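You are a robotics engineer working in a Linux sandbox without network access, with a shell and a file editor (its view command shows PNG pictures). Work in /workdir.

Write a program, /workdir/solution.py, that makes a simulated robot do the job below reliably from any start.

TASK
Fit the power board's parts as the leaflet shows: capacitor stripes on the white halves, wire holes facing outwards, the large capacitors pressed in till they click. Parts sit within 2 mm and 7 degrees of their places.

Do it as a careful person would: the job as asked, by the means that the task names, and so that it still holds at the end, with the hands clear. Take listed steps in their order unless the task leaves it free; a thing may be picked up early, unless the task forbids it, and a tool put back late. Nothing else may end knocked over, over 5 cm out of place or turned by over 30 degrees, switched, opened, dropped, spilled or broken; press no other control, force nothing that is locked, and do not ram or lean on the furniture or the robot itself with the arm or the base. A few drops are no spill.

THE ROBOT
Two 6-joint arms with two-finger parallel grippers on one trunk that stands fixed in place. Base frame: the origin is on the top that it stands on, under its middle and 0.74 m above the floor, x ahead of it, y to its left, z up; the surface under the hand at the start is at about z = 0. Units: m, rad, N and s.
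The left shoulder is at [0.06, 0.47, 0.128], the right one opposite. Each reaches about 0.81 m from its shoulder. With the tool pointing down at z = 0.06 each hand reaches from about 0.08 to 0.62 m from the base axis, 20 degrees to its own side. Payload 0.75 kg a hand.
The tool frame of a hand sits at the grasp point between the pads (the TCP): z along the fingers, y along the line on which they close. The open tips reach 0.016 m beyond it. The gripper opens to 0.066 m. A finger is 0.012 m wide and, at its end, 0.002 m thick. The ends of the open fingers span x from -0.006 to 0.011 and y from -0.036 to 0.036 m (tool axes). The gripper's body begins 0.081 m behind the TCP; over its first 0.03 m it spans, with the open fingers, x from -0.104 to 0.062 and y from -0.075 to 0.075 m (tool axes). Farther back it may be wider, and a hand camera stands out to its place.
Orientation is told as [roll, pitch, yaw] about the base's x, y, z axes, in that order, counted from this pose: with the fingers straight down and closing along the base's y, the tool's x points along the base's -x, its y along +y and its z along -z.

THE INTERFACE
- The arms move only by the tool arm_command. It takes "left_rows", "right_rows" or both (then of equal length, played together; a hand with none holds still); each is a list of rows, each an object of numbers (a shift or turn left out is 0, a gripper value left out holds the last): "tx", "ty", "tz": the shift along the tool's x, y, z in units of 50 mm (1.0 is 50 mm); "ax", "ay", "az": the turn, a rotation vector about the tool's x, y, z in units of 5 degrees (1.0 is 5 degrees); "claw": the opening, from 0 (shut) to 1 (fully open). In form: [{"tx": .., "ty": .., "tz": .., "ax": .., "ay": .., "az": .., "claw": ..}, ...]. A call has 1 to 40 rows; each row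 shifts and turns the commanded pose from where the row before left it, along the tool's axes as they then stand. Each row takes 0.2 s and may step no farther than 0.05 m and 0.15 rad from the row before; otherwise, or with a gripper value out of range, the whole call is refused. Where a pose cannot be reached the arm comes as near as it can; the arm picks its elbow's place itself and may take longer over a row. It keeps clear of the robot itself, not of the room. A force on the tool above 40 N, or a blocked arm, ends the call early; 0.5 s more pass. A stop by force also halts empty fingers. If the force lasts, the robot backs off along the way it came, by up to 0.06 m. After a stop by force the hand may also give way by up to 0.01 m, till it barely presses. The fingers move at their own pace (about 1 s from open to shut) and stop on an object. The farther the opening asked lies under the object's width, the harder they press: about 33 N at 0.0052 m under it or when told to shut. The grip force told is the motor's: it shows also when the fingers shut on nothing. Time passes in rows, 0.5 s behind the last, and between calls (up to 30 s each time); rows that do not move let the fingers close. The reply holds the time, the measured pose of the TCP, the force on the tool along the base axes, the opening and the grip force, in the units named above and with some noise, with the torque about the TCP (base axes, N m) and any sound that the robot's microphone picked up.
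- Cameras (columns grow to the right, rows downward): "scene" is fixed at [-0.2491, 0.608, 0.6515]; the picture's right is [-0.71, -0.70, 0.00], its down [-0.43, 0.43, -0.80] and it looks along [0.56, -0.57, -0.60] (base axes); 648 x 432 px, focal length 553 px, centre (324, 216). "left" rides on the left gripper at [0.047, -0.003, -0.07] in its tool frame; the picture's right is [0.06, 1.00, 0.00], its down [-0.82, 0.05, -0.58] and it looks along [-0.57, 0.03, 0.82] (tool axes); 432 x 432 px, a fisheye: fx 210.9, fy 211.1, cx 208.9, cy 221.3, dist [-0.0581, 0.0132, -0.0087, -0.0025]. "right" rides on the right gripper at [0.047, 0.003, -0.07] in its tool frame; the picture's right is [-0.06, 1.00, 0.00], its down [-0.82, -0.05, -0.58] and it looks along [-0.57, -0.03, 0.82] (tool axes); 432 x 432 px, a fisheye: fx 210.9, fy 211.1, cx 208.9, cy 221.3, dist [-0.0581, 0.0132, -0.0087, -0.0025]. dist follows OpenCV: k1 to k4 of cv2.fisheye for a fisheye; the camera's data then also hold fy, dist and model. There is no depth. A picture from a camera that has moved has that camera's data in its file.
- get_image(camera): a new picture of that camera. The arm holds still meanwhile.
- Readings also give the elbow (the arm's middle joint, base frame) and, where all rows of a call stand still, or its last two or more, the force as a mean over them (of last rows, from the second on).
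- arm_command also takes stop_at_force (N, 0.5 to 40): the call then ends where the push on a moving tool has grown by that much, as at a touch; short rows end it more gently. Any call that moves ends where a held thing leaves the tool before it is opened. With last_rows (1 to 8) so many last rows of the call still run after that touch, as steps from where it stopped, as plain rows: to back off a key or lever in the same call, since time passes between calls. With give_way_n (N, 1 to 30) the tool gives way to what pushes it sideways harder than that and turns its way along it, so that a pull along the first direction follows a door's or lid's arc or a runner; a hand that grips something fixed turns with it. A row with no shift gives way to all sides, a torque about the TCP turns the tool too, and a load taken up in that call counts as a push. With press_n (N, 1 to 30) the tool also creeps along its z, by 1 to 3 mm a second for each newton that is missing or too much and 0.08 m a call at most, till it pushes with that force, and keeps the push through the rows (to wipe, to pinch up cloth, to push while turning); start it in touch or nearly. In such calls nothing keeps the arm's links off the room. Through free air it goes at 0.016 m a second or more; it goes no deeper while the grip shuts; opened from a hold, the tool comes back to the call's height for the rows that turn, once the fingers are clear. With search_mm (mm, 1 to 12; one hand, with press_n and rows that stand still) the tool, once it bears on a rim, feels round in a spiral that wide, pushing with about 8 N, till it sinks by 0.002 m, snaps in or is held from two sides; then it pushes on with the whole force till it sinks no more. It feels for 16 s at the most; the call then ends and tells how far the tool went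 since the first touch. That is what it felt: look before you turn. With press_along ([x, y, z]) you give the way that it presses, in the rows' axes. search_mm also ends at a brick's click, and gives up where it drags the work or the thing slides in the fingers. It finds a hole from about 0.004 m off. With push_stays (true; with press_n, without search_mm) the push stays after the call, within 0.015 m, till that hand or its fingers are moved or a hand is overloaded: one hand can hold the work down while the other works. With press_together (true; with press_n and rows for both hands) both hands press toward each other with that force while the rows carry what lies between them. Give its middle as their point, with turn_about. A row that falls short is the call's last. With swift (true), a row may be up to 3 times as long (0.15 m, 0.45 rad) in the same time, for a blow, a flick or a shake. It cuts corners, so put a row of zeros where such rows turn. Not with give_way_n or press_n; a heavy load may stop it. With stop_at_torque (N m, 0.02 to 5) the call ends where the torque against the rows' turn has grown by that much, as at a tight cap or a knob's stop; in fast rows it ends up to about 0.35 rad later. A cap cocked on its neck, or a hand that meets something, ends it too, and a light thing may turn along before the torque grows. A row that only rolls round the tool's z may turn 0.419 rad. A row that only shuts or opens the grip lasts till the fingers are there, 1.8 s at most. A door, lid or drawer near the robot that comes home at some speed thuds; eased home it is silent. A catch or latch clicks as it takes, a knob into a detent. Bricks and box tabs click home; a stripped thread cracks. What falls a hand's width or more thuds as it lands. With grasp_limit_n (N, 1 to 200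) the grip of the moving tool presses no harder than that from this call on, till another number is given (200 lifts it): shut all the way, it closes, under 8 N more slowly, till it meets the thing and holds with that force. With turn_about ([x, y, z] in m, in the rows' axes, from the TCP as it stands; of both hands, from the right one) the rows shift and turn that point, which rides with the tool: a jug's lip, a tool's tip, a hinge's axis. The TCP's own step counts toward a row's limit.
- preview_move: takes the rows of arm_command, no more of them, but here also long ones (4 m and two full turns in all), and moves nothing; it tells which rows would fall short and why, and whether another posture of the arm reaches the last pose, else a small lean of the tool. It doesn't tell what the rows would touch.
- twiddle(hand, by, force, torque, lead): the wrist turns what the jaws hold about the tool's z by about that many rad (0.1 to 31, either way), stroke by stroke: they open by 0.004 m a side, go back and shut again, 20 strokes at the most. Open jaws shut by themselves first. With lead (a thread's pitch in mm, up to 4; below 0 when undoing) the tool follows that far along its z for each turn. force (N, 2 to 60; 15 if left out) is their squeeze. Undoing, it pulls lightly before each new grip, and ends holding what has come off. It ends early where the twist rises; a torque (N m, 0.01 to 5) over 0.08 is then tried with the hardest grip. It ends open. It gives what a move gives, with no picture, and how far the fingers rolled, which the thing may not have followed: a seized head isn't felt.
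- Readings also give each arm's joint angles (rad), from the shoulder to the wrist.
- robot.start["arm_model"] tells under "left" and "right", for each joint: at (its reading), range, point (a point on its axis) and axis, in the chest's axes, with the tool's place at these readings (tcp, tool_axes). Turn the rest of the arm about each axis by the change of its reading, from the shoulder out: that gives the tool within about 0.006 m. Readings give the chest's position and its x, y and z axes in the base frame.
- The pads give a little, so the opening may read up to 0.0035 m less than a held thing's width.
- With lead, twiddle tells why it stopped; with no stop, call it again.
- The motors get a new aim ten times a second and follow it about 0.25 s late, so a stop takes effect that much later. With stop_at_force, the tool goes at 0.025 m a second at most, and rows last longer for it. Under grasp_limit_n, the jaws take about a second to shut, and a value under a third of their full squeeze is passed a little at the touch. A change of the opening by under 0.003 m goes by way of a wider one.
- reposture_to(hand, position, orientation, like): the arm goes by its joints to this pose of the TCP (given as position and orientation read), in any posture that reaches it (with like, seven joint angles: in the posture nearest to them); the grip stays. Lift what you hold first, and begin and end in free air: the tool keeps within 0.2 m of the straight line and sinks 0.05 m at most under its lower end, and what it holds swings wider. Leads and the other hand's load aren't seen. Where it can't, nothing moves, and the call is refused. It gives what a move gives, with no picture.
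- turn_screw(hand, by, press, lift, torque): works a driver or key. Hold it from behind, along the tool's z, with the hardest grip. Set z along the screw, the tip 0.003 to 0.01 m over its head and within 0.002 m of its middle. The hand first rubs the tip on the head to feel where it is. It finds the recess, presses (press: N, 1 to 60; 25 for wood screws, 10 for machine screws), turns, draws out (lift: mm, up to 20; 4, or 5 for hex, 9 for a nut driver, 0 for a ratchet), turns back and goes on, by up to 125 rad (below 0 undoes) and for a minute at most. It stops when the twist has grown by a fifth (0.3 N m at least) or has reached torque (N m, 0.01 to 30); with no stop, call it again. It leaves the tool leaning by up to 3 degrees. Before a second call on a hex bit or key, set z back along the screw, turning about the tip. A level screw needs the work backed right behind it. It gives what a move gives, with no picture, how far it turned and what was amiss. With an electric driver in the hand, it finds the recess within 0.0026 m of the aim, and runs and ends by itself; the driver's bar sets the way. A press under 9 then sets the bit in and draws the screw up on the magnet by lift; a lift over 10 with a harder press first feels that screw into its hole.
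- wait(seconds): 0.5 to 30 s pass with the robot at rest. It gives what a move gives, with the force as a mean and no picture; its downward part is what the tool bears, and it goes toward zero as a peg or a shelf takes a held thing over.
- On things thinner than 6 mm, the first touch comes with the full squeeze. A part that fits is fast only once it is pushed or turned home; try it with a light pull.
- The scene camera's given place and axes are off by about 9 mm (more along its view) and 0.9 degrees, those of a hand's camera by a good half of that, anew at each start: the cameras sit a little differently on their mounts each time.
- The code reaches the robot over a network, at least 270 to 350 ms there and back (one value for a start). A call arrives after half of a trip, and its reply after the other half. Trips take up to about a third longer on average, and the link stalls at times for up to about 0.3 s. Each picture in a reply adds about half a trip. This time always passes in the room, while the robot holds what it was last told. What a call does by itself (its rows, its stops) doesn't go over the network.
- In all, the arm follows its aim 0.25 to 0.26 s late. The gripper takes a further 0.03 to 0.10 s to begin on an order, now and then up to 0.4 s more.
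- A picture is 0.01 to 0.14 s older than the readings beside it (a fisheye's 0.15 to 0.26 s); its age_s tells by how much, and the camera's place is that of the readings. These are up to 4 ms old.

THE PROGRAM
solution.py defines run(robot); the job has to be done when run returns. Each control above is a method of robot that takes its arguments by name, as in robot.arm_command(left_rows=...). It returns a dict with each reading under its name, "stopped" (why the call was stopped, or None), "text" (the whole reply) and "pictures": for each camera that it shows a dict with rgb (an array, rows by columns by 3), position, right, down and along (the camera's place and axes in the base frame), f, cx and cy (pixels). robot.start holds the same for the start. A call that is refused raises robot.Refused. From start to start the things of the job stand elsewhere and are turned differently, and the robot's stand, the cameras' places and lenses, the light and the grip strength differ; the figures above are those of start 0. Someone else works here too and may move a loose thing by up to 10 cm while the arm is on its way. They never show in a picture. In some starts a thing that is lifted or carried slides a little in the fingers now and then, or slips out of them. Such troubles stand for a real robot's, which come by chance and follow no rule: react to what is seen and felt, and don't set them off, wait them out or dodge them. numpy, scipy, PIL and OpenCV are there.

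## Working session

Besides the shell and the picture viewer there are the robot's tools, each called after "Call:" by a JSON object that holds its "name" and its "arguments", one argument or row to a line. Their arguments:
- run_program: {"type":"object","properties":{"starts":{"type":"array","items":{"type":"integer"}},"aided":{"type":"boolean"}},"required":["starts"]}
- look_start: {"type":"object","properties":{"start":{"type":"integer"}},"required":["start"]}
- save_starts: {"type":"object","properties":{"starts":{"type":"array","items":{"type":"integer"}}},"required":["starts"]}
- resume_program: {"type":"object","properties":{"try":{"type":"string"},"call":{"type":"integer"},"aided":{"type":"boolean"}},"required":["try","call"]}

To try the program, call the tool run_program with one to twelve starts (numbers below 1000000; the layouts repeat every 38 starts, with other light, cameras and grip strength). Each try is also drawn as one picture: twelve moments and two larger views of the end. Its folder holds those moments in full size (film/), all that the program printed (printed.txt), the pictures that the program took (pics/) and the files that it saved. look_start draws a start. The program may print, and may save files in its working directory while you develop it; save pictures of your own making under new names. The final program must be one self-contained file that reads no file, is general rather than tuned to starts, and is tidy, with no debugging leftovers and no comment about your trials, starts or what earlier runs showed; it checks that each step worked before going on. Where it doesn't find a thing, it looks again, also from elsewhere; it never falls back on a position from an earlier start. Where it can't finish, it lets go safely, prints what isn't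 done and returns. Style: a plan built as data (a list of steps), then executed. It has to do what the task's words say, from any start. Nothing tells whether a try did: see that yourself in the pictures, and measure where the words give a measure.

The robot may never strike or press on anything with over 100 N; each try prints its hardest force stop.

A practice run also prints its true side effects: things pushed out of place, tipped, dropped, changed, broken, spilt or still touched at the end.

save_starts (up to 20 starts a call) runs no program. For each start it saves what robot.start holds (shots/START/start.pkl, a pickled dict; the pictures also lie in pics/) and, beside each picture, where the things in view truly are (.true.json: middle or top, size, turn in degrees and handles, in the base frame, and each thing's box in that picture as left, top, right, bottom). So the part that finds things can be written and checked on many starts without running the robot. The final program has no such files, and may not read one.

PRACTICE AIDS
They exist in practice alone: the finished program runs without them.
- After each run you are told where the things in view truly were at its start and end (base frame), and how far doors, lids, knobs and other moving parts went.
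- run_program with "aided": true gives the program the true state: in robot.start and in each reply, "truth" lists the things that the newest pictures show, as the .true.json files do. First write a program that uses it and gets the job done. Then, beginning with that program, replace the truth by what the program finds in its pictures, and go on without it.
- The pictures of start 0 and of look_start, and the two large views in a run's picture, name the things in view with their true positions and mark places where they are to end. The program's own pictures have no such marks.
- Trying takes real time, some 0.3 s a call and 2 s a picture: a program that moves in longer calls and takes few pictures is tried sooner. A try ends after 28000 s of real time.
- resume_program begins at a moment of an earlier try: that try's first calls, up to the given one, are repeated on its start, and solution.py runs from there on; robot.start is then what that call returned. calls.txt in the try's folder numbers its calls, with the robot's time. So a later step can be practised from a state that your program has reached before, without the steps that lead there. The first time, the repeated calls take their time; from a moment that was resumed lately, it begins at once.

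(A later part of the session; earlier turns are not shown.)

```bash
cd /workdir/dev; cat k2.py; sed -n 28,75p ../runs/024_start19/trace.txt; python k2.py 024_start19 left 474 510 | head -60; grep -h "peck" ../runs/024_*/trace.txt ../runs/022_*/trace.txt | cut -c1-150
```

```text
from lib import *
run,side,t0,t1=sys.argv[1],sys.argv[2],float(sys.argv[3]),float(sys.argv[4])
L=pickle.load(open(f'/workdir/runs/{run}/log.pkl','rb')); K=Kinematics(side,L['start']); K.set_errors(L['extra']['errors'][side]); aim=None; clock=0
for i,e in enumerate(L['log']):
    r=e['rep']; clock=r.get('clock',clock)
    if e['kind']=='pic':
        if t0<=clock<=t1: print('    pic',e['cam'],i+1)
        continue
    ro,pi,ya=r[side+'_orientation']; at=pose(pointing(ya,pi,ro),r[side+'_position']); a=e['args']; rows=a.get(side+'_rows')
    if e['kind']=='reposture_to' and a['hand']==side:
        ro,pi,ya=a['orientation']; aim=pose(pointing(ya,pi,ro),a['position'])
    elif rows:
        for w in rows: aim=aim@from_twist(np.array([w.get(k,0) for k in ('ax','ay','az','tx','ty','tz')])*np.repeat([5*DEG,0.05],3))
        if r['stopped']: aim=at
    else: continue
    if t0<=clock<=t1:
        q=K.nominal_joints(at); qa=K.nominal_joints(aim); T=K.tool(q)
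        print('%.1f'%clock,i+1,e['kind'][:3],len(rows or []),(T[:3,3]/MM).round(1),'dq',((qa-q)*1000).round().astype(int),'F',np.round(r[side+'_contact_force']).astype(int),'M',np.round(r[side+'_wrist_torque'],2),'w%.1f'%(r[side+'_grip_width']/MM),'STOP' if r['stopped'] else '')
 347  tip -46 True at -44 z3.7 w 0.2 1.5 2.8 3.1 0.2 0.2 F 11 10 12 11 14 17 M0.77
 351  free True 0.88 block [(6, 0), (6, 0)] opening 23.9 23.9
 380  held 0.69 2623  [3. 6. 1.] [ 1.6 -0.1 -3.3] sway [-1.1  1.8  0.8]
 380  route l(9,180,h17) r(90,90,h5) l(15,0,h15) 7.0 cpu 0.7
 391  slide 0.0 share 0.68
 397  spot 0.74 [0. 1. 1.] [ 1.4 -2.4  0.2]
 402  closed r(90,90,h5) width 23.7/24.8
 406  route r(90,0,h5) l(15,90,h15) 4.8 cpu 0.3
 415  slide 0.3 share 0.84
 423  spot 0.67 [-1. -1. -1.] [-0.7  1.8  1.3]
 428  closed l(15,90,h15) width 23.7/24.8
 431  route l(15,180,h14) 0.0 cpu 0.0
 458  held 0.66 2582  [1. 1. 1.] [ 0.5 -0.4  0.2] sway [-1.2  1.7  0.4]
 458  route l(16,0,h15) 0.0 cpu 0.0
 458  insert tilt 16
 475   board q 0.86 [ 0.09  0.69 -0.01]
 475   slide 0.0 share 0.72
 484   bear 9 [ 0.3  0.6 -0.6] [-1.6 -0.3 -2.5] F10
 484   peck aim [0. 0.] hover [-0.1  0.2  0.1] [-0.5 -0.2  2.4] end [ 0.3  0.6 -0.6] [-1.6 -0.3 -2.5] F10
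 492   bear 9 [ 0.2  0.2 -0.2] [1.2 1.  1. ] F15
 492   peck aim [0.3 0. ] hover [-0.1 -0.5  0.1] [1.5 0.9 9.1] end [ 0.2  0.2 -0.2] [1.2 1.  1. ] F15
 499   bear 9 [ 0.7  0.7 -0.2] [ 0.2 -0.3  1. ] F12
 499   peck aim [0. 0.] hover [ 0.4 -0.1  0.3] [0.1 0.6 8. ] end [ 0.7  0.7 -0.2] [ 0.2 -0.3  1. ] F12
 501   board q 0.86 [-0.02 -0.18  0.15]
 501   slide 0.3 share 0.66
 509   bear 9 [ 0.5 -0.  -0.2] [2.  0.9 0.6] F15
 509   peck aim [-0.3  0.5] hover [ 0.5 -0.3  0.2] [1.  1.8 7.9] end [ 0.5 -0.  -0.2] [2.  0.9 0.6] F15
 516   bear 9 [ 0.6  0.2 -0. ] [-0.5  2.6  0.7] F15
 516   peck aim [-0.3  0.5] hover [0.2 0.2 0.3] [-1.5  2.2  2.9] end [ 0.6  0.2 -0. ] [-0.5  2.6  0.7] F15
 524   bear 9 [0.3 0.4 0. ] [0.7 1.6 0.7] F15
 524   peck aim [-0.3  0.5] hover [ 0.2 -0.2  0.2] [1.  1.7 8.5] end [0.3 0.4 0. ] [0.7 1.6 0.7] F15
 525   board q 0.85 [-0.02 -0.19  0.15]
 525   slide 0.0 share 0.52
 533   bear 9 [ 0.5  0.1 -0.6] [1.  0.5 0.7] F14
 533   peck aim [-0.5  0.3] hover [ 0.2 -0.4 -0.4] [1.  0.6 3.9] end [ 0.5  0.1 -0.6] [1.  0.5 0.7] F14
 538   bear 9 [ 0.   0.2 -0.4] [ 0.6 -0.3  0.6] F16
 538   peck aim [-0.5  0.3] hover [-0.4 -0.  -0.1] [-0.2  0.4  2.7] end [ 0.   0.2 -0.4] [ 0.6 -0.3  0.6] F16
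 543   HEARD snap
 543   bear 9 [ 0.1  0.8 -0.8] [-1.4 -0.2 -4.8] F8
 543   peck aim [-0.7  0.5] hover [ 0.1 -0.1 -0.1] [0.4 0.7 5.6] end [ 0.1  0.8 -0.8] [-1.4 -0.2 -4.8] F8
 545   bear 10 [ 0.6  0.9 -1. ] [-1.3 -0.2  0.8] F16
 560  seat large capacitor 2 0.66 [-0.5  0.6  0.2] [-0.6  0.5  1.2] true [2.3 0.1] z+1.1 yaw -0 tilt 1
 567  seat large capacitor 4 0.56 [-0.4  0.3  0. ] [-0.8  0.3  0.7] true [2.3 0.1] z+1.1 yaw -0 tilt 1
 567  == back cpu 71
 571  end cpu 71
475.4 210 arm 5 [318.4 -58.4  93. ] dq [ -3  -7 -16   3   4  -4] F [-5 10 -3] M [-0.15 -0.04  0.06] w23.7 
    pic left 211
477.9 212 arm 5 [319.  -59.   57.6] dq [-3 -8 -1 11 -2 -5] F [ 1 -1  3] M [ 0.16  0.01 -0.04] w23.7 
479.2 213 arm 2 [319.1 -58.3  54.8] dq [ -2 -12  -1   9  -7  -4] F [-5  9  1] M [-0.07 -0.11  0.  ] w23.7 
480.4 214 arm 2 [319.2 -58.3  54.8] dq [ -2 -12  -2   9  -7   1] F [-1  2  2] M [ 0.12  0.05 -0.08] w23.7 
481.6 215 arm 2 [319.2 -58.4  54.7] dq [ -2 -12  -2   9  -9   1] F [-3  2  2] M [ 0.1   0.04 -0.03] w23.7 
482.8 216 arm 2 [319.2 -58.8  52.8] dq [-1  3 -4  6 -4  2] F [1 0 9] M [ 0.26  0.11 -0.1 ] w23.7 
484.2 217 arm 3 [318.8 -57.5  49.9] dq [ -2  11   6 -10   8   7] F [ 2 -8 10] M [ 0.    0.14 -0.04] w23.7 
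485.4 218 arm 2 [319.6 -58.7  58.1] dq [  1 -41 -14   3  -1   7] F [ 1 -3 -3] M [ 0.05 -0.03 -0.02] w23.7 
486.6 219 arm 2 [321.7 -61.9  61.2] dq [  1 -41  -6   3  -1   3] F [ 4 -8 -1] M [ 0.12  0.14 -0.06] w23.7 
487.9 220 arm 2 [319.9 -59.3  61. ] dq [  1 -41  -4   3  -3   2] F [ 0  0 -3] M [-0.13 -0.07  0.04] w23.7 
489.1 221 arm 2 [320.4 -60.   61.5] dq [  1 -39  -8   3  -2   2] F [ 0 -2 -3] M [ 0.01 -0.01  0.  ] w23.7 
490.3 222 arm 2 [320.6 -60.   53.4] dq [ 2  2 -5  1  0  4] F [-4  9  6] M [-0.12 -0.08  0.  ] w23.7 
491.7 223 arm 3 [320.3 -60.1  53.3] dq [ -3  12  12 -11   6  -1] F [ 0 -3 15] M [-0.13  0.07  0.04] w23.7 
493.0 224 arm 2 [318.7 -58.7  57.2] dq [ -4 -37  -9  13   2  -4] F [  7 -10   0] M [ 0.16  0.03 -0.04] w23.7 
494.3 225 arm 2 [318.6 -59.5  57.9] dq [ -4 -36  -9   9  -5  -6] F [ 4 -6 -2] M [ 0.17  0.02 -0.04] w23.7 
495.5 226 arm 2 [320.2 -60.   58.2] dq [ -4 -35  -9   3   1  -2] F [  6 -12   0] M [ 0.1   0.1  -0.04] w23.7 
496.7 227 arm 2 [319.7 -58.9  60.4] dq [ -3 -35  -2   4  -8  -2] F [-2  2 -3] M [-0.18 -0.03  0.03] w23.7 
497.9 228 arm 2 [319.  -59.2  53.4] dq [-4  3  1  3 -7 -1] F [-4  8  6] M [-0.02 -0.02  0.  ] w23.7 
499.3 229 arm 3 [318.7 -59.4  53.3] dq [-4 12 14 -9  3 -1] F [-1  2 12] M [-0.26  0.   -0.01] w23.7 
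500.7 230 arm 3 [319.3 -61.4  64.6] dq [ -3 -43   1   5  -8  -3] F [  5 -11  -2] M [ 0.12  0.01 -0.03] w23.7 
    pic left 231
502.7 232 arm 2 [320.1 -61.2  64.4] dq [ -4 -38  15   2 -14  -3] F [ 4 -8  0] M [ 0.14  0.13 -0.04] w23.7 
503.9 233 arm 2 [319.5 -57.4  59. ] dq [ -3 -39   2  -2   0   3] F [ 3 -5 -2] M [-0.13 -0.02  0.06] w23.7 
505.2 234 arm 2 [321.  -57.8  59.5] dq [ -3 -37   1   3 -12   0] F [ 0 -1 -2] M [ 0.14  0.05 -0.03] w23.7 
506.4 235 arm 2 [321.  -59.4  60.2] dq [ -3 -36   0  11  -7  -8] F [ 1 -1 -1] M [ 0.06 -0.01 -0.02] w23.7 
507.6 236 arm 2 [320.4 -60.4  53. ] dq [-3  2  3  4 -2 -4] F [-4  8  8] M [ 0.02 -0.03  0.01] w23.7 
509.0 237 arm 3 [320.2 -60.6  53. ] dq [ -3  13  13 -13   4  -1] F [-2  4 15] M [-0.08  0.11  0.03] w23.7 
 277   peck aim [0. 0.] hover [ 0.5 -0.2 -0.1] [0.9 0.4 4.3] end [0.1 0.4 0.1] [-0.3 -0.2 -4.4] F3
 379   peck aim [0. 0.] hover [0.  0.3 0.1] [-1.   1.5  2.9] end [-0.3  0.3 -0. ] [-1.2  1.6 -3.9] F14
 540   peck aim [0. 0.] hover [-0.   0.1 -0.1] [0.9 0.6 5. ] end [-0.7  0.9  0.1] [ 0.9 -0.  -4.9] F10
 305   peck aim [ 0. -0.] hover [ 0.1 -0.2  0. ] [0.6 0.  3.5] end [0.6 0.6 0.1] [-0.5  0.8 -5.1] F3
 484   peck aim [0. 0.] hover [-0.1  0.2  0.1] [-0.5 -0.2  2.4] end [ 0.3  0.6 -0.6] [-1.6 -0.3 -2.5] F10
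 492   peck aim [0.3 0. ] hover [-0.1 -0.5  0.1] [1.5 0.9 9.1] end [ 0.2  0.2 -0.2] [1.2 1.  1. ] F15
 499   peck aim [0. 0.] hover [ 0.4 -0.1  0.3] [0.1 0.6 8. ] end [ 0.7  0.7 -0.2] [ 0.2 -0.3  1. ] F12
 509   peck aim [-0.3  0.5] hover [ 0.5 -0.3  0.2] [1.  1.8 7.9] end [ 0.5 -0.  -0.2] [2.  0.9 0.6] F15
 516   peck aim [-0.3  0.5] hover [0.2 0.2 0.3] [-1.5  2.2  2.9] end [ 0.6  0.2 -0. ] [-0.5  2.6  0.7] F15
 524   peck aim [-0.3  0.5] hover [ 0.2 -0.2  0.2] [1.  1.7 8.5] end [0.3 0.4 0. ] [0.7 1.6 0.7] F15
 533   peck aim [-0.5  0.3] hover [ 0.2 -0.4 -0.4] [1.  0.6 3.9] end [ 0.5  0.1 -0.6] [1.  0.5 0.7] F14
 538   peck aim [-0.5  0.3] hover [-0.4 -0.  -0.1] [-0.2  0.4  2.7] end [ 0.   0.2 -0.4] [ 0.6 -0.3  0.6] F16
 543   peck aim [-0.7  0.5] hover [ 0.1 -0.1 -0.1] [0.4 0.7 5.6] end [ 0.1  0.8 -0.8] [-1.4 -0.2 -4.8] F8
 282   peck aim [0. 0.] hover [-0.2 -0.2  0. ] [0.2 0.  3. ] end [-0.5  0.3  0.2] [-1.   0.5 -3.8] F3
 313   peck aim [0. 0.] hover [-0.1 -0.  -0.1] [ 0.9 -0.6  3.9] end [ 0.3  0.6 -0.3] [-0.5 -0.1 -6.1] F4
 418   peck aim [0. 0.] hover [-0.  -0.1 -0. ] [ 0.4 -0.1  3.6] end [-0.1  0.3 -0.1] [-0.5 -0.2 -1.6] F10
 426   peck aim [0.5 0.2] hover [ 0.3 -0.6 -0.1] [2.7 1.8 7.5] end [-0.4  0.3 -0.1] [ 0.6  0.1 -3.2] F8
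 293   peck aim [0. 0.] hover [ 0.3 -0.   0. ] [ 0.4 -0.1  1.6] end [ 0.3 -0.3  0. ] [ 0.8 -0.2  0.6] F15
 300   peck aim [-0.5  0. ] hover [ 0.3 -0.7 -0. ] [0.9 0.6 9.5] end [ 0.4 -0.5  0. ] [0.2 1.1 0.5] F15
 306   peck aim [-0.5 -0.2] hover [0.1 0.2 0.1] [ 0.2 -0.3  3. ] end [0.  0.9 0.1] [-1.5 -0.5 -4.7] F9
 275   peck aim [0. 0.] hover [ 0.1 -0.4  0. ] [0.5 0.2 2.3] end [-0.1  0.3 -0. ] [-0.5  0.5 -5.4] F0
 590   peck aim [0. 0.] hover [-0.1 -0.1  0. ] [0.7 0.3 3.7] end [-0.5  0.6  0.6] [-1.5  0.5 -3.4] F9
 315   peck aim [0. 0.] hover [ 0.5 -0.1  0.4] [0.1 0.7 2. ] end [ 0.3 -0.5  0.7] [-0.3 -0.6 -4.9] F2
 293   peck aim [-0.  0.] hover [-0.3  0.1 -0.7] [-0.2  0.1  2. ] end [-0.3 -0.3 -0.6] [ 0.8  0.  -4.5] F3
 477   peck aim [0. 0.] hover [-0.4 -0.4 -0.4] [1.7 0.3 4.1] end [ 0.1  0.4 -0.5] [ 0.   0.6 -2.8] F4
 483   peck aim [ 0.  -0.5] hover [-0.  -0.9  0.1] [ 2.8 -2.7  9.1] end [1.2 0.7 0.1] [-0.   0.8 -3. ] F4
 346   peck aim [ 0. -0.] hover [ 0.1 -0.7  0.4] [1.1 0.  3.3] end [-0.3  0.   0.2] [-0.1 -0.2 -3.8] F4
 438   peck aim [0. 0.] hover [ 0.5 -0.2  0.3] [0.7 0.  3.9] end [ 0.5 -0.1  0.3] [0.6 0.  2.1] F10
 441   peck aim [-0.5  0. ] hover [ 0.2 -0.1  0.2] [0.3 0.2 2.5] end [-0.2  0.1  0.3] [0.4 0.  2.1] F7
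 447   peck aim [-0.8  0. ] hover [-0.2  0.2 -0.1] [-1.3  0.2  2.7] end [-0.1  0.1 -0.4] [-1.1  0.1  2.3] F9
 455   peck aim [-0.2 -1. ] hover [ 0.2 -0.2 -0.1] [ 0.2 -0.8  8.1] end [0.  0.3 0.3] [ 1.  -0.1  2.3] F8
 461   peck aim [-0.2 -1. ] hover [-0.6  0.3  0.2] [-1.4  0.1  3.6] end [-0.8  0.3  0.4] [-1.  -0.1  2.1] F8
 468   peck aim [0.  1.2] hover [ 0.4 -0.1 -0.2] [1.4 1.2 3.4] end [0.4 0.4 0.3] [0.4 1.2 2.3] F4
 476   peck aim [ 0.  -1.3] hover [ 0.1 -0.1 -0.5] [ 0.8 -0.9  3.5] end [ 0.3 -0.1 -0.4] [ 1.1 -0.8  2.6] F7
 478   peck aim [-0.3 -1.3] hover [-0.  -0.1 -0.1] [-0.  -1.3  3. ] end [-0.3  0.3  0. ] [-0.5 -1.9  2.9] F5
 484   peck aim [-0.7  1.5] hover [ 0.7  0.4 -0.5] [-1.2  2.2  8.7] end [ 0.3  1.  -0.5] [-2.   1.6  3. ] F4
 493   peck aim [-0.5  1.5] hover [ 0.2  0.1 -0.6] [-0.1  0.9  5. ] end [ 0.2  0.1 -0.2] [-0.5  1.   2.3] F4
 499   peck aim [-0.3 -1.2] hover [ 0.2 -0.6  0.5] [0.4 0.1 4.4] end [ 0.1 -0.6  0.9] [ 0.1 -0.   2.3] F6
 505   peck aim [2. 1.] hover [ 0.5 -0.5 -0.1] [ 4.3  2.7 10. ] end [ 0.2  0.  -0.1] [3.6 2.  2.8] F12
 572   peck aim [0. 0.] hover [-0.1 -0.2 -0.4] [0.4 0.6 2.3] end [-0.2  0.1 -0.1] [-0.7  0.6 -1.6] F4
 578   peck aim [ 0.2 -0.2] hover [-0.1 -0.  -0. ] [ 0.5 -0.6  3.6] end [-0.3  0.2 -0.1] [ 0.4 -1.  -0.4] F1
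 584   peck aim [0.5 0.2] hover [ 0.2 -0.  -0. ] [2.2 0.7 5.9] end [0.  0.4 0.4] [ 2.5  0.6 -0.3] F4
 592   peck aim [0.5 0.2] hover [0.3 0.  0.3] [0.6 1.  7. ] end [-0.2  0.4  0.3] [0.7 0.1 0.2] F2
 596   peck aim [-0.8 -0.5] hover [-0.  -0.3  0.1] [ 0.4 -0.3  6.1] end [-0.6  0.6 -0. ] [-2.  -1.7 -0.3] F4
 602   peck aim [-0.7 -0.3] hover [ 0.6 -0.7  0. ] [0.8 1.8 6.9] end [ 0.  -0.2 -0.2] [-0.5  1.7 -0.3] F2
 610   peck aim [-0.7 -0.5] hover [ 0.  -0.9  0.1] [ 0.3 -0.9  4.5] end [ 0.  -0.7  0.3] [-1.  -1.2  2.9] F2
 617   peck aim [0.3 0.5] hover [ 0.7 -0.8  0.1] [ 1.6  1.7 10.5] end [ 0.  -0.1  0.1] [ 0.9 -0.3  3.4] F1
 623   peck aim [-1.  0.] hover [ 0.8 -0.5 -0.7] [0.3 1.9 4.7] end [ 0.3 -0.2 -1.1] [0.3 0.4 1. ] F3
 631   peck aim [-1.5 -0. ] hover [ 0.5  0.1 -0.9] [-1.7  0.3  3.1] end [ 0.5  0.1 -1. ] [-1.7  0.1 -0.1] F6
 634   peck aim [1.  1.7] hover [ 0.4 -0.3 -0.3] [1.9 1.9 5.6] end [-0. -0. -0.] [1.7 1.2 0.9] F-0
 640   peck aim [ 1.  -1.8] hover [-0.2 -0.5 -0.8] [ 1.8 -2.3  4.1] end [-0.2 -0.2 -0.8] [ 0.6 -3.  -0. ] F2
 714   peck aim [-0. -0.] hover [ 0.  -0.5  0.2] [ 0.8 -0.2  2.9] end [-0.  -0.1  0.4] [ 0.7 -0.3 -1.1] F3
 721   peck aim [-0.5  0.2] hover [ 0.3 -0.2 -0.2] [-0.   0.5  7.2] end [ 0.2  0.1 -0.4] [-0.4 -0.4  1.3] F2
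 727   peck aim [-0.2  0.7] hover [0.7 0.2 0. ] [0.5 2.2 7.7] end [ 0.2  1.  -0.1] [-1.2  1.   0.6] F1
 733   peck aim [0.3 0.7] hover [ 0.4 -0.3  0. ] [ 2.2  1.4 10.3] end [-0.2  0.7  0.1] [-0.1  0.7 -1. ] F2
 739   peck aim [-0.2 -1.3] hover [-0.4 -0.2  0.3] [ 0.1 -2.3  1.4] end [-0.4  0.4  0.2] [-1.3 -2.1 -0.9] F2
 745   peck aim [1.  0.8] hover [ 0.2  0.1 -0.3] [1.6 1.  6.9] end [-0.5  1.1 -0.4] [ 0.2 -0.4 -2. ] F4
 941   peck aim [0. 0.] hover [ 0.6 -0.4  0.2] [ 1.4 -0.1 -1.4] end [ 0.5 -0.4  0.1] [ 1.4 -0.2 -1.4] F3
 948   peck aim [-0.3  0. ] hover [0.2 0.1 0. ] [0.  0.9 4.2] end [ 0.   0.6 -0.1] [-0.6 -0.  -0.9] F3
 952   peck aim [0.3 0.2] hover [-0.  -0.5 -0.4] [1.6 1.  7.9] end [-0.2  0.1 -0.2] [ 1.6  0.6 -1. ] F3
 961   peck aim [0. 0.] hover [-0.  -0.5  0.2] [0.9 0.3 7.7] end [-0.4 -0.3  0.2] [1.2 0.1 0.5] F1
 964   peck aim [-0.2 -0.2] hover [ 0.2 -0.2  0. ] [ 0.1 -0.3  1.1] end [ 0.2 -0.3 -0.4] [0.1 0.2 0.4] F0
 971   peck aim [-0.2 -1. ] hover [ 0.4 -0.2 -0.2] [ 1.3 -0.4  7.1] end [-0.   0.7 -0.2] [-1.5 -1.9 -0.8] F6
 979   peck aim [ 0. -1.] hover [-0.   0.2  0. ] [-0.5 -0.7  6. ] end [-0.2  0.8 -0.1] [-1.2 -1.1 -0.9] F6
 985   peck aim [-0.5  1.3] hover [0.1 0.4 0.1] [-0.6 -0.1  0.3] end [0.5 0.4 0.3] [-0.4  3.7 -0.8] F4
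 991   peck aim [-0.5  1.3] hover [-0.3 -0.3  0. ] [0.1 1.3 3. ] end [-0.6  0.3  0.2] [-1.8  0.4 -0.1] F2
1044   peck aim [0. 0.] hover [ 0.  -0.   0.1] [0.2 0.5 1.5] end [-0.   0.1  0.1] [ 0.3  0.6 -1.7] F3
1050   peck aim [-0.3 -0.5] hover [-0.2 -0.7  0.3] [ 1.7 -0.4  1.4] end [-0.1 -0.7  0.4] [ 2.1 -0.5 -1.2] F3
1056   peck aim [-0.3 -0.5] hover [-0.1 -0.   0.1] [0.7 0.2 0.3] end [-0.1  0.1  0.1] [ 0.2  0.1 -0.5] F1
1065   peck aim [-0.5 -0.5] hover [-0.  -0.5  0.4] [ 1.  -0.1  6.7] end [-0.1 -0.   0.5] [-0.5 -0.1 -1.6] F2
1071   peck aim [ 0. -1.] hover [ 0.7 -1.9 -0.3] [ 4.8  0.5 18.9] end [-0.   0.1 -0.2] [ 2.5  0.1 -1.1] F1
1077   peck aim [ 0. -1.] hover [ 0.3 -0.4 -0. ] [1.1 0.8 7.4] end [ 0.1  0.1 -0.2] [ 0.6 -0.  -2.1] F7
1086   peck aim [-0.3 -1.3] hover [-0.1 -0.1 -0.1] [-1.2 -1.2  2.7] end [-0.2  0.4  0.3] [-1.7 -1.2 -1.4] F-1
1092   peck aim [ 0.3 -1.3] hover [ 0.5 -0.4  0.1] [ 2.   0.1 10. ] end [0.1 0.7 0.4] [ 0.3 -0.4 -2. ] F4
1098   peck aim [-1.  1.] hover [ 0.6  0.1 -0.2] [-1.5  1.4  0.3] end [ 0.5  0.1 -0.3] [-1.7  1.6  1.4] F0
1106   peck aim [ 0.  -1.5] hover [0.2 0.3 0.5] [ 0.3 -0.7  2.8] end [0.2 0.4 0.6] [-0.1 -0.3 -4.7] F10
 302   peck aim [0. 0.] hover [-0.1  0.2  0.1] [ 0.1 -0.3  1.5] end [-0.2  0.6  0.4] [-0.6  0.2 -5.5] F8
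 278   peck aim [0. 0.] hover [-0.1  0.1 -0.1] [-0.1 -0.6  2.8] end [ 0.3 -0.5 -0.1] [ 0.5 -0.5 -5.6] F2
 639   peck aim [0. 0.] hover [-0.8 -0.3 -0.4] [-0.7  0.8  0.5] end [-0.9 -0.2 -0.3] [-0.3  0.5 -1.3] F5
 643   peck aim [ 0.3 -0.5] hover [0.  0.1 0.1] [ 0.9 -0.6  2.7] end [0.  0.1 0.1] [ 1.9  0.  -0.6] F3
 649   peck aim [ 0.  -0.5] hover [-0.1 -0.5  0. ] [ 0.4 -0.7  3.1] end [ 0.  -0.2 -0.1] [-0.1 -0.3  0.2] F2
 657   peck aim [ 0.2 -0.5] hover [-0.1 -0.4 -0.1] [ 0.4 -0.2  7. ] end [-0.3  0.3 -0.1] [-0.8 -0.3 -1. ] F3
 664   peck aim [0.7 0.5] hover [ 0.3 -0.6  0.1] [2.9 1.6 9.7] end [-0.2  0.6 -0.1] [ 0.8  0.2 -0.8] F2
 670   peck aim [ 0.3 -1.2] hover [ 0.4 -0.3 -0.2] [ 0.1 -0.7  5.3] end [ 0.4  0.  -0. ] [-0.4 -0.   0.1] F2
 725   peck aim [0. 0.] hover [-0.1 -0.1 -0.1] [ 0.3 -0.   4. ] end [-0.3 -0.1 -0.1] [ 0.4  0.  -0.4] F8
 729   peck aim [-0.5 -0. ] hover [ 0.1 -0.  -0.1] [0.3 0.1 3.7] end [ 0.3 -0.5 -0.1] [2.9 1.3 0.5] F4
 735   peck aim [-0.5 -0. ] hover [-0.  -0.4  0.2] [ 0.6 -0.   3.6] end [-0.2 -0.   0.2] [-0.2  0.   0.1] F4
 741   peck aim [-0.5 -0.5] hover [ 0.3 -0.5 -0.3] [0.  0.2 4.8] end [ 0.4 -0.2 -0.2] [0.4 0.2 1. ] F4
 747   peck aim [-0.5 -0.7] hover [ 0.  -0.6 -0. ] [1.  0.3 7.8] end [-0.1  0.  -0. ] [0.4 0.4 1.1] F2
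 752   peck aim [-0.5 -1. ] hover [ 0.1 -0.2 -0.1] [ 0.3 -0.8  5.4] end [-0.   0.3 -0.1] [-0.9 -0.3 -0. ] F3
 757   peck aim [ 0.5 -1.3] hover [ 0.5 -0.2  0. ] [ 1.2 -0.9  6.4] end [ 0.4  0.1 -0.1] [ 1.  -0.8  0.6] F4
 764   peck aim [-0.7  1.2] hover [-0.  -0.4  0. ] [1.  1.9 8.9] end [-0.3  0.5  0.3] [-1.   1.5  1.2] F1
 768   peck aim [-0.3 -1.5] hover [ 0.3 -0.6 -0. ] [ 0.9 -1.   7.1] end [ 0.1 -0.  -0. ] [-0.  -1.   0.9] F3
 777   peck aim [0.7 1.5] hover [ 0.1 -0.4 -0.2] [1.2 2.3 6.7] end [-0.2  0.1 -0.1] [0.1 1.9 0.5] F6
 783   peck aim [-1.7 -0.5] hover [ 0.1 -0.   0. ] [-1.9 -0.1  4.3] end [ 0.1 -0.3  0. ] [-0.5 -0.2  1.2] F4
 787   peck aim [1.7 0.5] hover [ 0.3 -0.2 -0.1] [2.7 1.2 8.3] end [-0.   0.5 -0.4] [1.7 0.5 0.5] F5
 908   peck aim [0. 0.] hover [-0.2  0.  -0.1] [ 0.2 -0.1  1. ] end [-0.2  0.2  0.4] [-0.7  0.8 -1.7] F6
 914   peck aim [ 0.2 -0.3] hover [ 0.1  0.3 -0.2] [ 1.1 -1.1  4.1] end [-0.1  0.7 -0.1] [ 0.1 -1.6 -0.8] F5
 918   peck aim [0.3 0. ] hover [0.3 0.  0. ] [0.4 0.2 2.6] end [-0.1  0.2  0.2] [-0.  -1.2  0.3] F1
 971   peck aim [0. 0.] hover [ 0.1 -0.4  0.1] [0.7 0.5 4.6] end [-0.1  0.2  0.1] [-0.2  0.5 -1.8] F4
 977   peck aim [ 0.2 -0.5] hover [-0.1  0.1  0.4] [ 1.  -0.3  4.6] end [-0.2  0.6  0.5] [-0.3 -0.4 -0.9] F4
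 984   peck aim [ 0.7 -0.2] hover [0.2 0.2 0.4] [ 1.  -0.6  1.7] end [0.2 0.3 0.4] [ 0.6 -0.3 -0.8] F6
 992   peck aim [0.5 1. ] hover [ 0.2 -0.4 -0.1] [0.8 1.3 4.4] end [-0.3 -0.  -0.1] [ 0.6 -0.4  0.2] F2
 998   peck aim [-1.2  0. ] hover [ 0.3 -0.5  0.3] [-0.9  0.3  4.2] end [ 0.2 -0.5  0.3] [-0.4  0.3  1.1] F2
1004   peck aim [0.8 1.3] hover [ 0.4 -0.6  0.4] [2.8 2.9 8.4] end [0.1 0.3 0.3] [ 1.4  2.3 -1. ] F6
1011   peck aim [-1. -1.] hover [ 0.3 -0.2  0.2] [-0.4 -0.7  3.8] end [0.1 0.2 0.3] [-1.4 -1.1 -0.9] F3
1017   peck aim [0.7 1. ] hover [-0.1 -0.2  0.4] [1.7 0.9 6.7] end [-0.4  0.5  0.4] [ 0.2  0.5 -0.8] F2
1023   peck aim [-1.5  1. ] hover [0.1 0.2 0. ] [-2.   1.   2.9] end [-0.3  0.3  0. ] [-2.8  1.  -0.9] F3
1031   peck aim [ 0.5 -1.7] hover [ 0.4 -0.6  0.1] [ 1.7 -0.3  7.3] end [0.2 0.1 0.1] [ 0.1 -0.8 -0.8] F3
1038   peck aim [-0.7  1.5] hover [-0.1 -0.3 -0.2] [-0.1  1.8  8. ] end [-0.2 -0.  -0. ] [ 0.5  2.6 -0.7] F1
1040   peck aim [1.7 0.2] hover [ 0.1  0.1 -0.2] [2.3 0.8 2.9] end [ 0.   0.6 -0. ] [ 2.2  0.8 -0.8] F1
```

```bash
cd /workdir; grep -l "hover \[ 0.5 -0.2  0.3\] \[0.7 0.  3.9\]" runs/*/trace.txt
```

```text
runs/022_start0/trace.txt
```

```bash
cd /workdir; for s in 0 2 4; do echo "--- $s"; grep -v "peck\|bear\|board q\|route\|spot\|closed" runs/022_start$s/trace.txt | cut -c1-130 | sed -n 5,48p; done
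```

```text
--- 0
 174  wedged large capacitor [207. 182.  32.] t2 foot 5.6 large capacitor [310. 258.  32.] t0 foot 6.1 screw terminal [422. 254.  
 174  == fit the screw terminal at (-80, -52) mm of the board cpu 49
 210  examined screw terminal 0.37 -> screw terminal [422. 255.  21.] t1 foot 6.5 0.57 true [423. 254.  19.] t2
 210  rocking l(15,0,h12) {1: 34, -1: 34}
 237  free False 0.05 block [(7, 0), (12, 3)] opening 22.2 22.0
 242  STOPPED left stopped in row 1 (left hand): the held thing left the tool; the commanded pose is now the measured one
 248  TROUBLE the left arm was stopped: stopped in row 1 (left hand): the held thing left the tool; the commanded pose is now the 
 258   STOPPED left stopped in row 17 (left hand): the force on the tool passed its limit at 40 N (the readings are from after the
 259  TROUBLE the left arm was stopped: stopped in row 17 (left hand): the force on the tool passed its limit at 40 N (the reading
 272  examined screw terminal 0.57 -> None None
 280  examined screw terminal 0.57 -> screw terminal [422. 254.  21.] t10 foot 6.2 0.32 true [422. 253.  20.] t10
 280  rocking l(15,90,h12) {1: 34, -1: 34}
 307  free True 0.76 block [(6, 0), (6, 0)] opening 11.2 11.2
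 333  held 0.67 1400 rival 1334 [-43.  -1. 175.] [ 0.   0.3 -0.2] sway [-0.4  0.5  0.1]
 333  insert tilt 13
 339   slide 0.3 share 0.67
 357  seat screw terminal 2 0.60 [ 1.4 -1.   0.6] [ 0.4 -0.1  0.3] true [ 2.1 -0.2] z+0.6 yaw 0 tilt 0
 357  == fit the large capacitor at (-16, 40) mm of the board cpu 55
 365  examined large capacitor 0.43 -> large capacitor [206. 181.  31.] t1 foot 5.0 0.64 true [207. 181.  29.] t0
 365  rocking l(15,150,h21) {1: 34, -1: 34}
 390  free True 0.94 block [(6, 0), (6, 0)] opening 23.5 23.5
 426  held 0.65 2414 rival 2223 [  1. -12.   5.] [ 2.   0.  -7.6] sway [-0.   2.   1.3]
 426  insert tilt 3
 433   slide 0.5 share 0.47
 448   slide 1.0 share 0.40
 469   slide 0.5 share 0.36
 486   slide 0.5 share 0.35
 505  TROUBLE the pins of the large capacitor did not find their holes ['fit', 'advance', 'insert']
 518  FIND BOARD
 521  board moved [ 0.   0.  -0.1] [-0.2 -0.1  0. ]
 559  held 0.69 2475 rival 2231 [0. 5. 2.] [-0.9  0.2  3.3] sway [-0.1 -0.5  1.2]
 559  insert tilt 8
 565   slide 0.3 share 0.66
 586   slide 0.3 share 0.49
 604   slide 0.0 share 0.49
 624   slide 0.0 share 0.50
 640  TROUBLE the pins of the large capacitor did not find their holes ['fit', 'advance', 'insert']
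 656  FIND BOARD
 658  board moved [ 0.  0. -0.] [-0.1 -0.4  0. ]
 699  held 0.73 2578 rival 2428 [0. 1. 0.] [-0.9 -0.3  1. ] sway [-0.4 -1.3  0. ]
 699  insert tilt 9
 707   slide 0.3 share 0.66
 728   slide 0.5 share 0.58
 746   slide 1.3 share 0.46
--- 2
 168  wedged power relay [212. 341.  25.] t0 foot 6.2
 168  == fit the power relay at (2, -42) mm of the board cpu 53
 204  examined power relay 0.34 -> power relay [212. 341.  25.] t1 foot 6.2 0.53 true [212. 340.  22.] t0
 204  rocking l(15,90,h12) {1: 34, -1: 34}
 219  STOPPED left stopped in row 12 (left hand): the force on the tool passed its limit at 40 N (the readings are from after the 
 225  TROUBLE the left arm was stopped: stopped in row 12 (left hand): the force on the tool passed its limit at 40 N (the reading
 234  examined power relay 0.53 -> None None
 242  examined power relay 0.42 -> power relay [125.  73.  19.] t1 foot 0.4 0.51 true [125.  72.  16.] t0
 282  held 0.69 1267 rival 932 [-0. -1.  0.] [ 0.2 -0.1  1.6] sway [-0.3  0.4  1. ]
 282  insert tilt 1
 295   slide 0.3 share 0.44
 318  seat power relay 2 0.78 [0.4 0.  0.4] [-0.2  0.6 -0.2] true [2.2 0. ] z+0.6 yaw 0 tilt 0
 318  == review cpu 59
 342  seat power relay 4 0.63 [ 1.8  1.9 -0.1] [-0.8  1.1  0.3] true [2.2 0. ] z+0.6 yaw 0 tilt 0
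 342  == put down cpu 60
 350  examined choke 0.35 -> choke [384. 421.  16.] t0 foot -0.7 0.46 true [384. 420.  14.] t0
 366  PUT_DOWN choke
 381  examined choke 0.46 -> choke [113. 210.   8.] t90 foot -1.5 0.56 true [111. 208.  10.] t90
 381  == shove cpu 67
 392  examined film capacitor 0.68 -> film capacitor [ 400. -130.    4.] t91 foot -1.4 0.76 true [ 404. -132.    6.] t90
 392  SHOVE film capacitor
 408  examined film capacitor 0.76 -> film capacitor [ 427. -143.    4.] t90 foot -1.1 0.82 true [ 431. -145.    6.] t90
 408  == find board cpu 69
 408  FIND BOARD
 422  board moved [  0.    0.  -17.1] [-35.9  53.8   0. ]
 422  == back cpu 82
 437  end cpu 82
--- 4
 172  wedged film capacitor [246. 324.  21.] t1 foot 5.7 large capacitor [376. 330.  32.] t1 foot 6.0 heat sink [ 277. -236.   31.
 172  == fit the film capacitor at (-72, -14) mm of the board cpu 67
 208  examined film capacitor 0.66 -> film capacitor [246. 324.  21.] t2 foot 5.0 0.63 true [240. 324.  19.] t3
 208  rocking l(0,0,h12) {1: 34, -1: 34}
 234  free True 0.96 block [(6, 0), (6, 0)] opening 25.2 25.0
 263  held 0.84 1898 rival 1898 [  -7.    3. -179.] [ 1.8  0.2 -2.5] sway [ 0.  -0.8  0.5]
 263  insert tilt 5
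 270   slide 0.0 share 0.90
 289  seat film capacitor 2 0.90 [0.4 0.6 0.1] [-0.1  0.2 -0.2] true [ 2.  -0.2] z+0.6 yaw 0 tilt 0
 289  == fit the heat sink at (72, 42) mm of the board cpu 70
 300  examined heat sink 0.28 -> heat sink [ 277. -236.   31.] t0 foot 6.5 0.35 true [ 274. -236.   28.] t0
 300  rocking r(0,0,h19) {1: 34, -1: 34}
 320  STOPPED right stopped in row 7 (right hand): the force on the tool passed its limit at 46 N (the readings are from after the
 326  STOPPED right stopped in row 3 (right hand): the held thing left the tool; the commanded pose is now the measured one
 327  TROUBLE the right arm was stopped: stopped in row 3 (right hand): the held thing left the tool; the commanded pose is now th
 344  examined heat sink 0.35 -> heat sink [ 263. -242.   31.] t0 foot 6.3 0.32 true [ 260. -242.   28.] t0
 344  rocking r(30,0,h19) {1: 34, -1: 34}
 374  free False 0.23 block [(9, 1), (16, 8)] opening 34.8 34.6
 382  STOPPED right stopped in row 13 (right hand): the held thing left the tool; the commanded pose is now the measured one
 387  TROUBLE the right arm was stopped: stopped in row 13 (right hand): the held thing left the tool; the commanded pose is now t
 398  examined heat sink 0.32 -> None None
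 409  examined heat sink 0.15 -> buzzer [215.  34.   9.] t90 foot -0.2 0.29 true [460.  12.  10.] t0
 422  examined large capacitor 0.53 -> large capacitor [471. 384.  11.] t90 foot -0.9 0.65 true [462. 387.  13.] t90
 422  SEARCH heat sink [ 0.275 -0.243  0.037]
 463  examined heat sink 0.45 -> None None
 475  examined heat sink 0.40 -> None None
 487  examined heat sink 0.24 -> heat sink [ 261. -264.   31.] t180 foot 12.2 0.33 true [ 257. -264.   28.] t0
 512  STOPPED right stopped in row 17 (right hand): the held thing left the tool; the commanded pose is now the measured one
 512  TROUBLE the right arm was stopped: stopped in row 17 (right hand): the held thing left the tool; the commanded pose is now t
 520   SEARCH heat sink [ 0.145 -0.136  0.026]
 532  == fit the large capacitor at (-16, 40) mm of the board cpu 142
 557  examined large capacitor 0.36 -> large capacitor [375. 332.  31.] t1 foot 5.4 0.49 true [369. 332.  30.] t0
 557  rocking l(15,150,h21) {1: 34, -1: 34}
 585  free True 0.76 block [(6, 0), (6, 0)] opening 24.4 23.7
 611  held 0.71 2264 rival 2142 [-3.  8.  3.] [ 1.2 -0.3 -5.9] sway [ 0.  -1.6 -0.6]
 611  insert tilt 7
 632   slide 0.0 share 0.57
 650   slide 1.0 share 0.42
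 671   slide 1.2 share 0.39
 698  held 0.71 2403 rival 2268 [1. 2. 1.] [-0.2  0.1 -1. ] sway [ 0.  -0.8  0.2]
 698  insert tilt 6
 718   slide 0.0 share 0.51
 736   slide 0.3 share 0.38
 753   slide 1.0 share 0.36
```

```bash
cd /workdir; grep -A12 "^PINS" src/40_board.py; for s in 4 35; do echo "--- $s"; grep -A22 "== fit the heat" runs/024_start$s/trace.txt | cut -c1-190; done; grep -h " tip " runs/024_start{2,5,6,15,19,20,27,29,34}/trace.txt | cut -c1-150; cat tmp/a0.txt tmp/a1.txt
```

```text
PINS = {
    "film capacitor": [(-11.1, 0), (11.1, 0)],
    "buzzer": [(-3.8, 0), (3.8, 0)],
    "screw terminal": [(-7.62, 0), (0, 0), (7.62, 0)],
    "choke": [(-5, 0), (5, 0)],
    "small capacitor": [(-3.75, 0), (3.75, 0)],
    "power relay": [(-3.78, 11), (3.78, 11), (0, -11)],
    "transformer": [(-12.5, -10), (-12.5, 10), (12.5, -5), (12.5, 5)],
    "heat sink": [(-13.4, 0), (-5.45, -4), (0, -4), (5.45, -4), (13.4, 0)],
    "large capacitor": [(-5, 0), (5, 0)],
}

# The leaflet, in its order: part, place on the board (mm) and turn (degrees). A capacitor's
--- 4
 286  == fit the heat sink at (72, 42) mm of the board cpu 81
 296  examined heat sink 0.43 -> heat sink [ 276. -236.   31.] t0 foot 6.2 0.48 true [ 274. -236.   28.] t0
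 296  rocking r(0,90,h18) way 96 [46, -38] cpu 0.1
 305  spot 0.59 [-0. -0. -0.] [-0.1 -0.1 -0.3]
 311  closed r(0,90,h18) width 12.7/12.6
 318  tip 46 True at 42 z15.8 w 0.6 0.6 0.8 0.6 0.6 0.3 F 7 14 21 19 32 35 M0.96
 325  free False 0.14 block [(29, 42), (36, 42)] opening 13.0 12.7
 338  tip -38 True at -36 z2.6 w 0.0 0.0 0.3 0.0 0.0 -0.2 0.0 0.0 0.3 0.3 0.0 F 20 5 10 3 -2 -5 3 -2 11 26 31 M0.81
 344  free False 0.34 block [(26, 35), (32, 34)] opening 12.7 11.7
 352  STOPPED right stopped in row 2 (right hand): the held thing left the tool; the commanded pose is now the measured one
 353  tip 46 None at 12 z-8.1 w -0.5 -0.5 -0.5 -0.5 -1.3 -2.0 -12.7 -12.7 F 16 16 10 -0 1 13 1 6 M0.61
 358  TROUBLE the right arm was stopped: stopped in row 2 (right hand): the held thing left the tool; the commanded pose is now the measured one ['tip', 'move', 'follow', 'send']
 370  examined heat sink 0.48 -> heat sink [ 256. -241.   31.] t1 foot 5.9 0.50 true [ 253. -241.   28.] t0
 370  rocking r(0,0,h18) way 180 [-46, 46] cpu 0.1
 381  spot 0.61 [ 0. -1.  0.] [ 0.2 -0.3 -0.3]
 389  closed r(0,0,h18) width 34.6/34.8
 391  tip -46 False at -15 z-0.3 w 1.3 4.9 F 2 7 M1.66
 399  STOPPED right stopped in row 2 (right hand): the force on the tool passed its limit at 54 N (the readings are from after the stop); the commanded pose is now the measured one
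 400  tip 46 None at 26 z9.2 w 1.0 0.2 0.2 1.0 1.3 1.3 1.0 F -0 5 5 8 21 6 9 M1.36
 404  STOPPED right stopped in row 4 (right hand): the held thing left the tool; the commanded pose is now the measured one
 406  TROUBLE the right arm was stopped: stopped in row 4 (right hand): the held thing left the tool; the commanded pose is now the measured one ['let_go', 'move', 'follow', 'send']
 419  examined heat sink 0.50 -> heat sink [ 238. -253.   31.] t0 foot 6.5 0.43 true [ 236. -253.   28.] t0
 419  rocking r(0,90,h18) way 88 [46, -30] cpu 0.1
--- 35
 229  tip 46 True at 44 z3.5 w 0.2 0.3 0.4 0.3 0.1 0.0 F 9 14 20 20 24 28 M0.41
 238  tip -38 True at -35 z8.9 w 0.9 1.2 1.2 0.6 0.6 F 14 18 23 22 27 M1.06
 260  tip 46 True at 43 z11.7 w 0.6 0.6 0.6 0.6 0.3 0.3 0.3 0.3 0.3 0.3 0.3 F 16 12 11 10 10 16 17 20 22 23 26 M0.33
 236  tip -38 True at -37 z3.5 w 0.2 0.2 0.4 0.6 0.6 0.4 F 6 6 5 8 19 18 M0.36
 336  tip -46 True at -44 z6.0 w 0.0 0.0 0.0 0.0 0.0 0.0 F 16 16 18 19 22 25 M0.22
 236  tip 46 True at 44 z7.6 w 0.3 0.6 1.1 1.9 2.4 2.9 F 6 8 13 23 24 27 M0.65
 257  tip -46 True at -42 z8.7 w 0.0 0.0 0.0 0.0 0.0 0.0 0.0 0.0 0.0 0.0 0.0 0.0 F 16 16 18 19 20 21 19 18 18 19 19 22 M0.39
 347  tip -46 True at -44 z3.7 w 0.2 1.5 2.8 3.1 0.2 0.2 F 11 10 12 11 14 17 M0.77
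 234  tip -46 True at -42 z6.4 w 0.2 0.3 0.6 0.6 0.0 -0.3 F 15 16 18 20 23 24 M0.58
 255  tip 46 True at 43 z7.1 w -0.6 -0.6 -0.6 -0.7 -0.7 -0.7 -0.7 -0.7 -0.7 -0.7 -0.7 -0.7 F 13 13 11 10 9 9 9 10 19 19 22 24 M0.35
 353  tip -46 True at -43 z4.5 w 0.5 1.4 2.3 2.6 1.3 0.1 F 8 7 11 12 17 20 M1.12
 237  tip -46 True at -43 z2.9 w 0.0 0.7 1.8 2.6 1.8 0.0 F 10 10 12 13 17 21 M0.91
```

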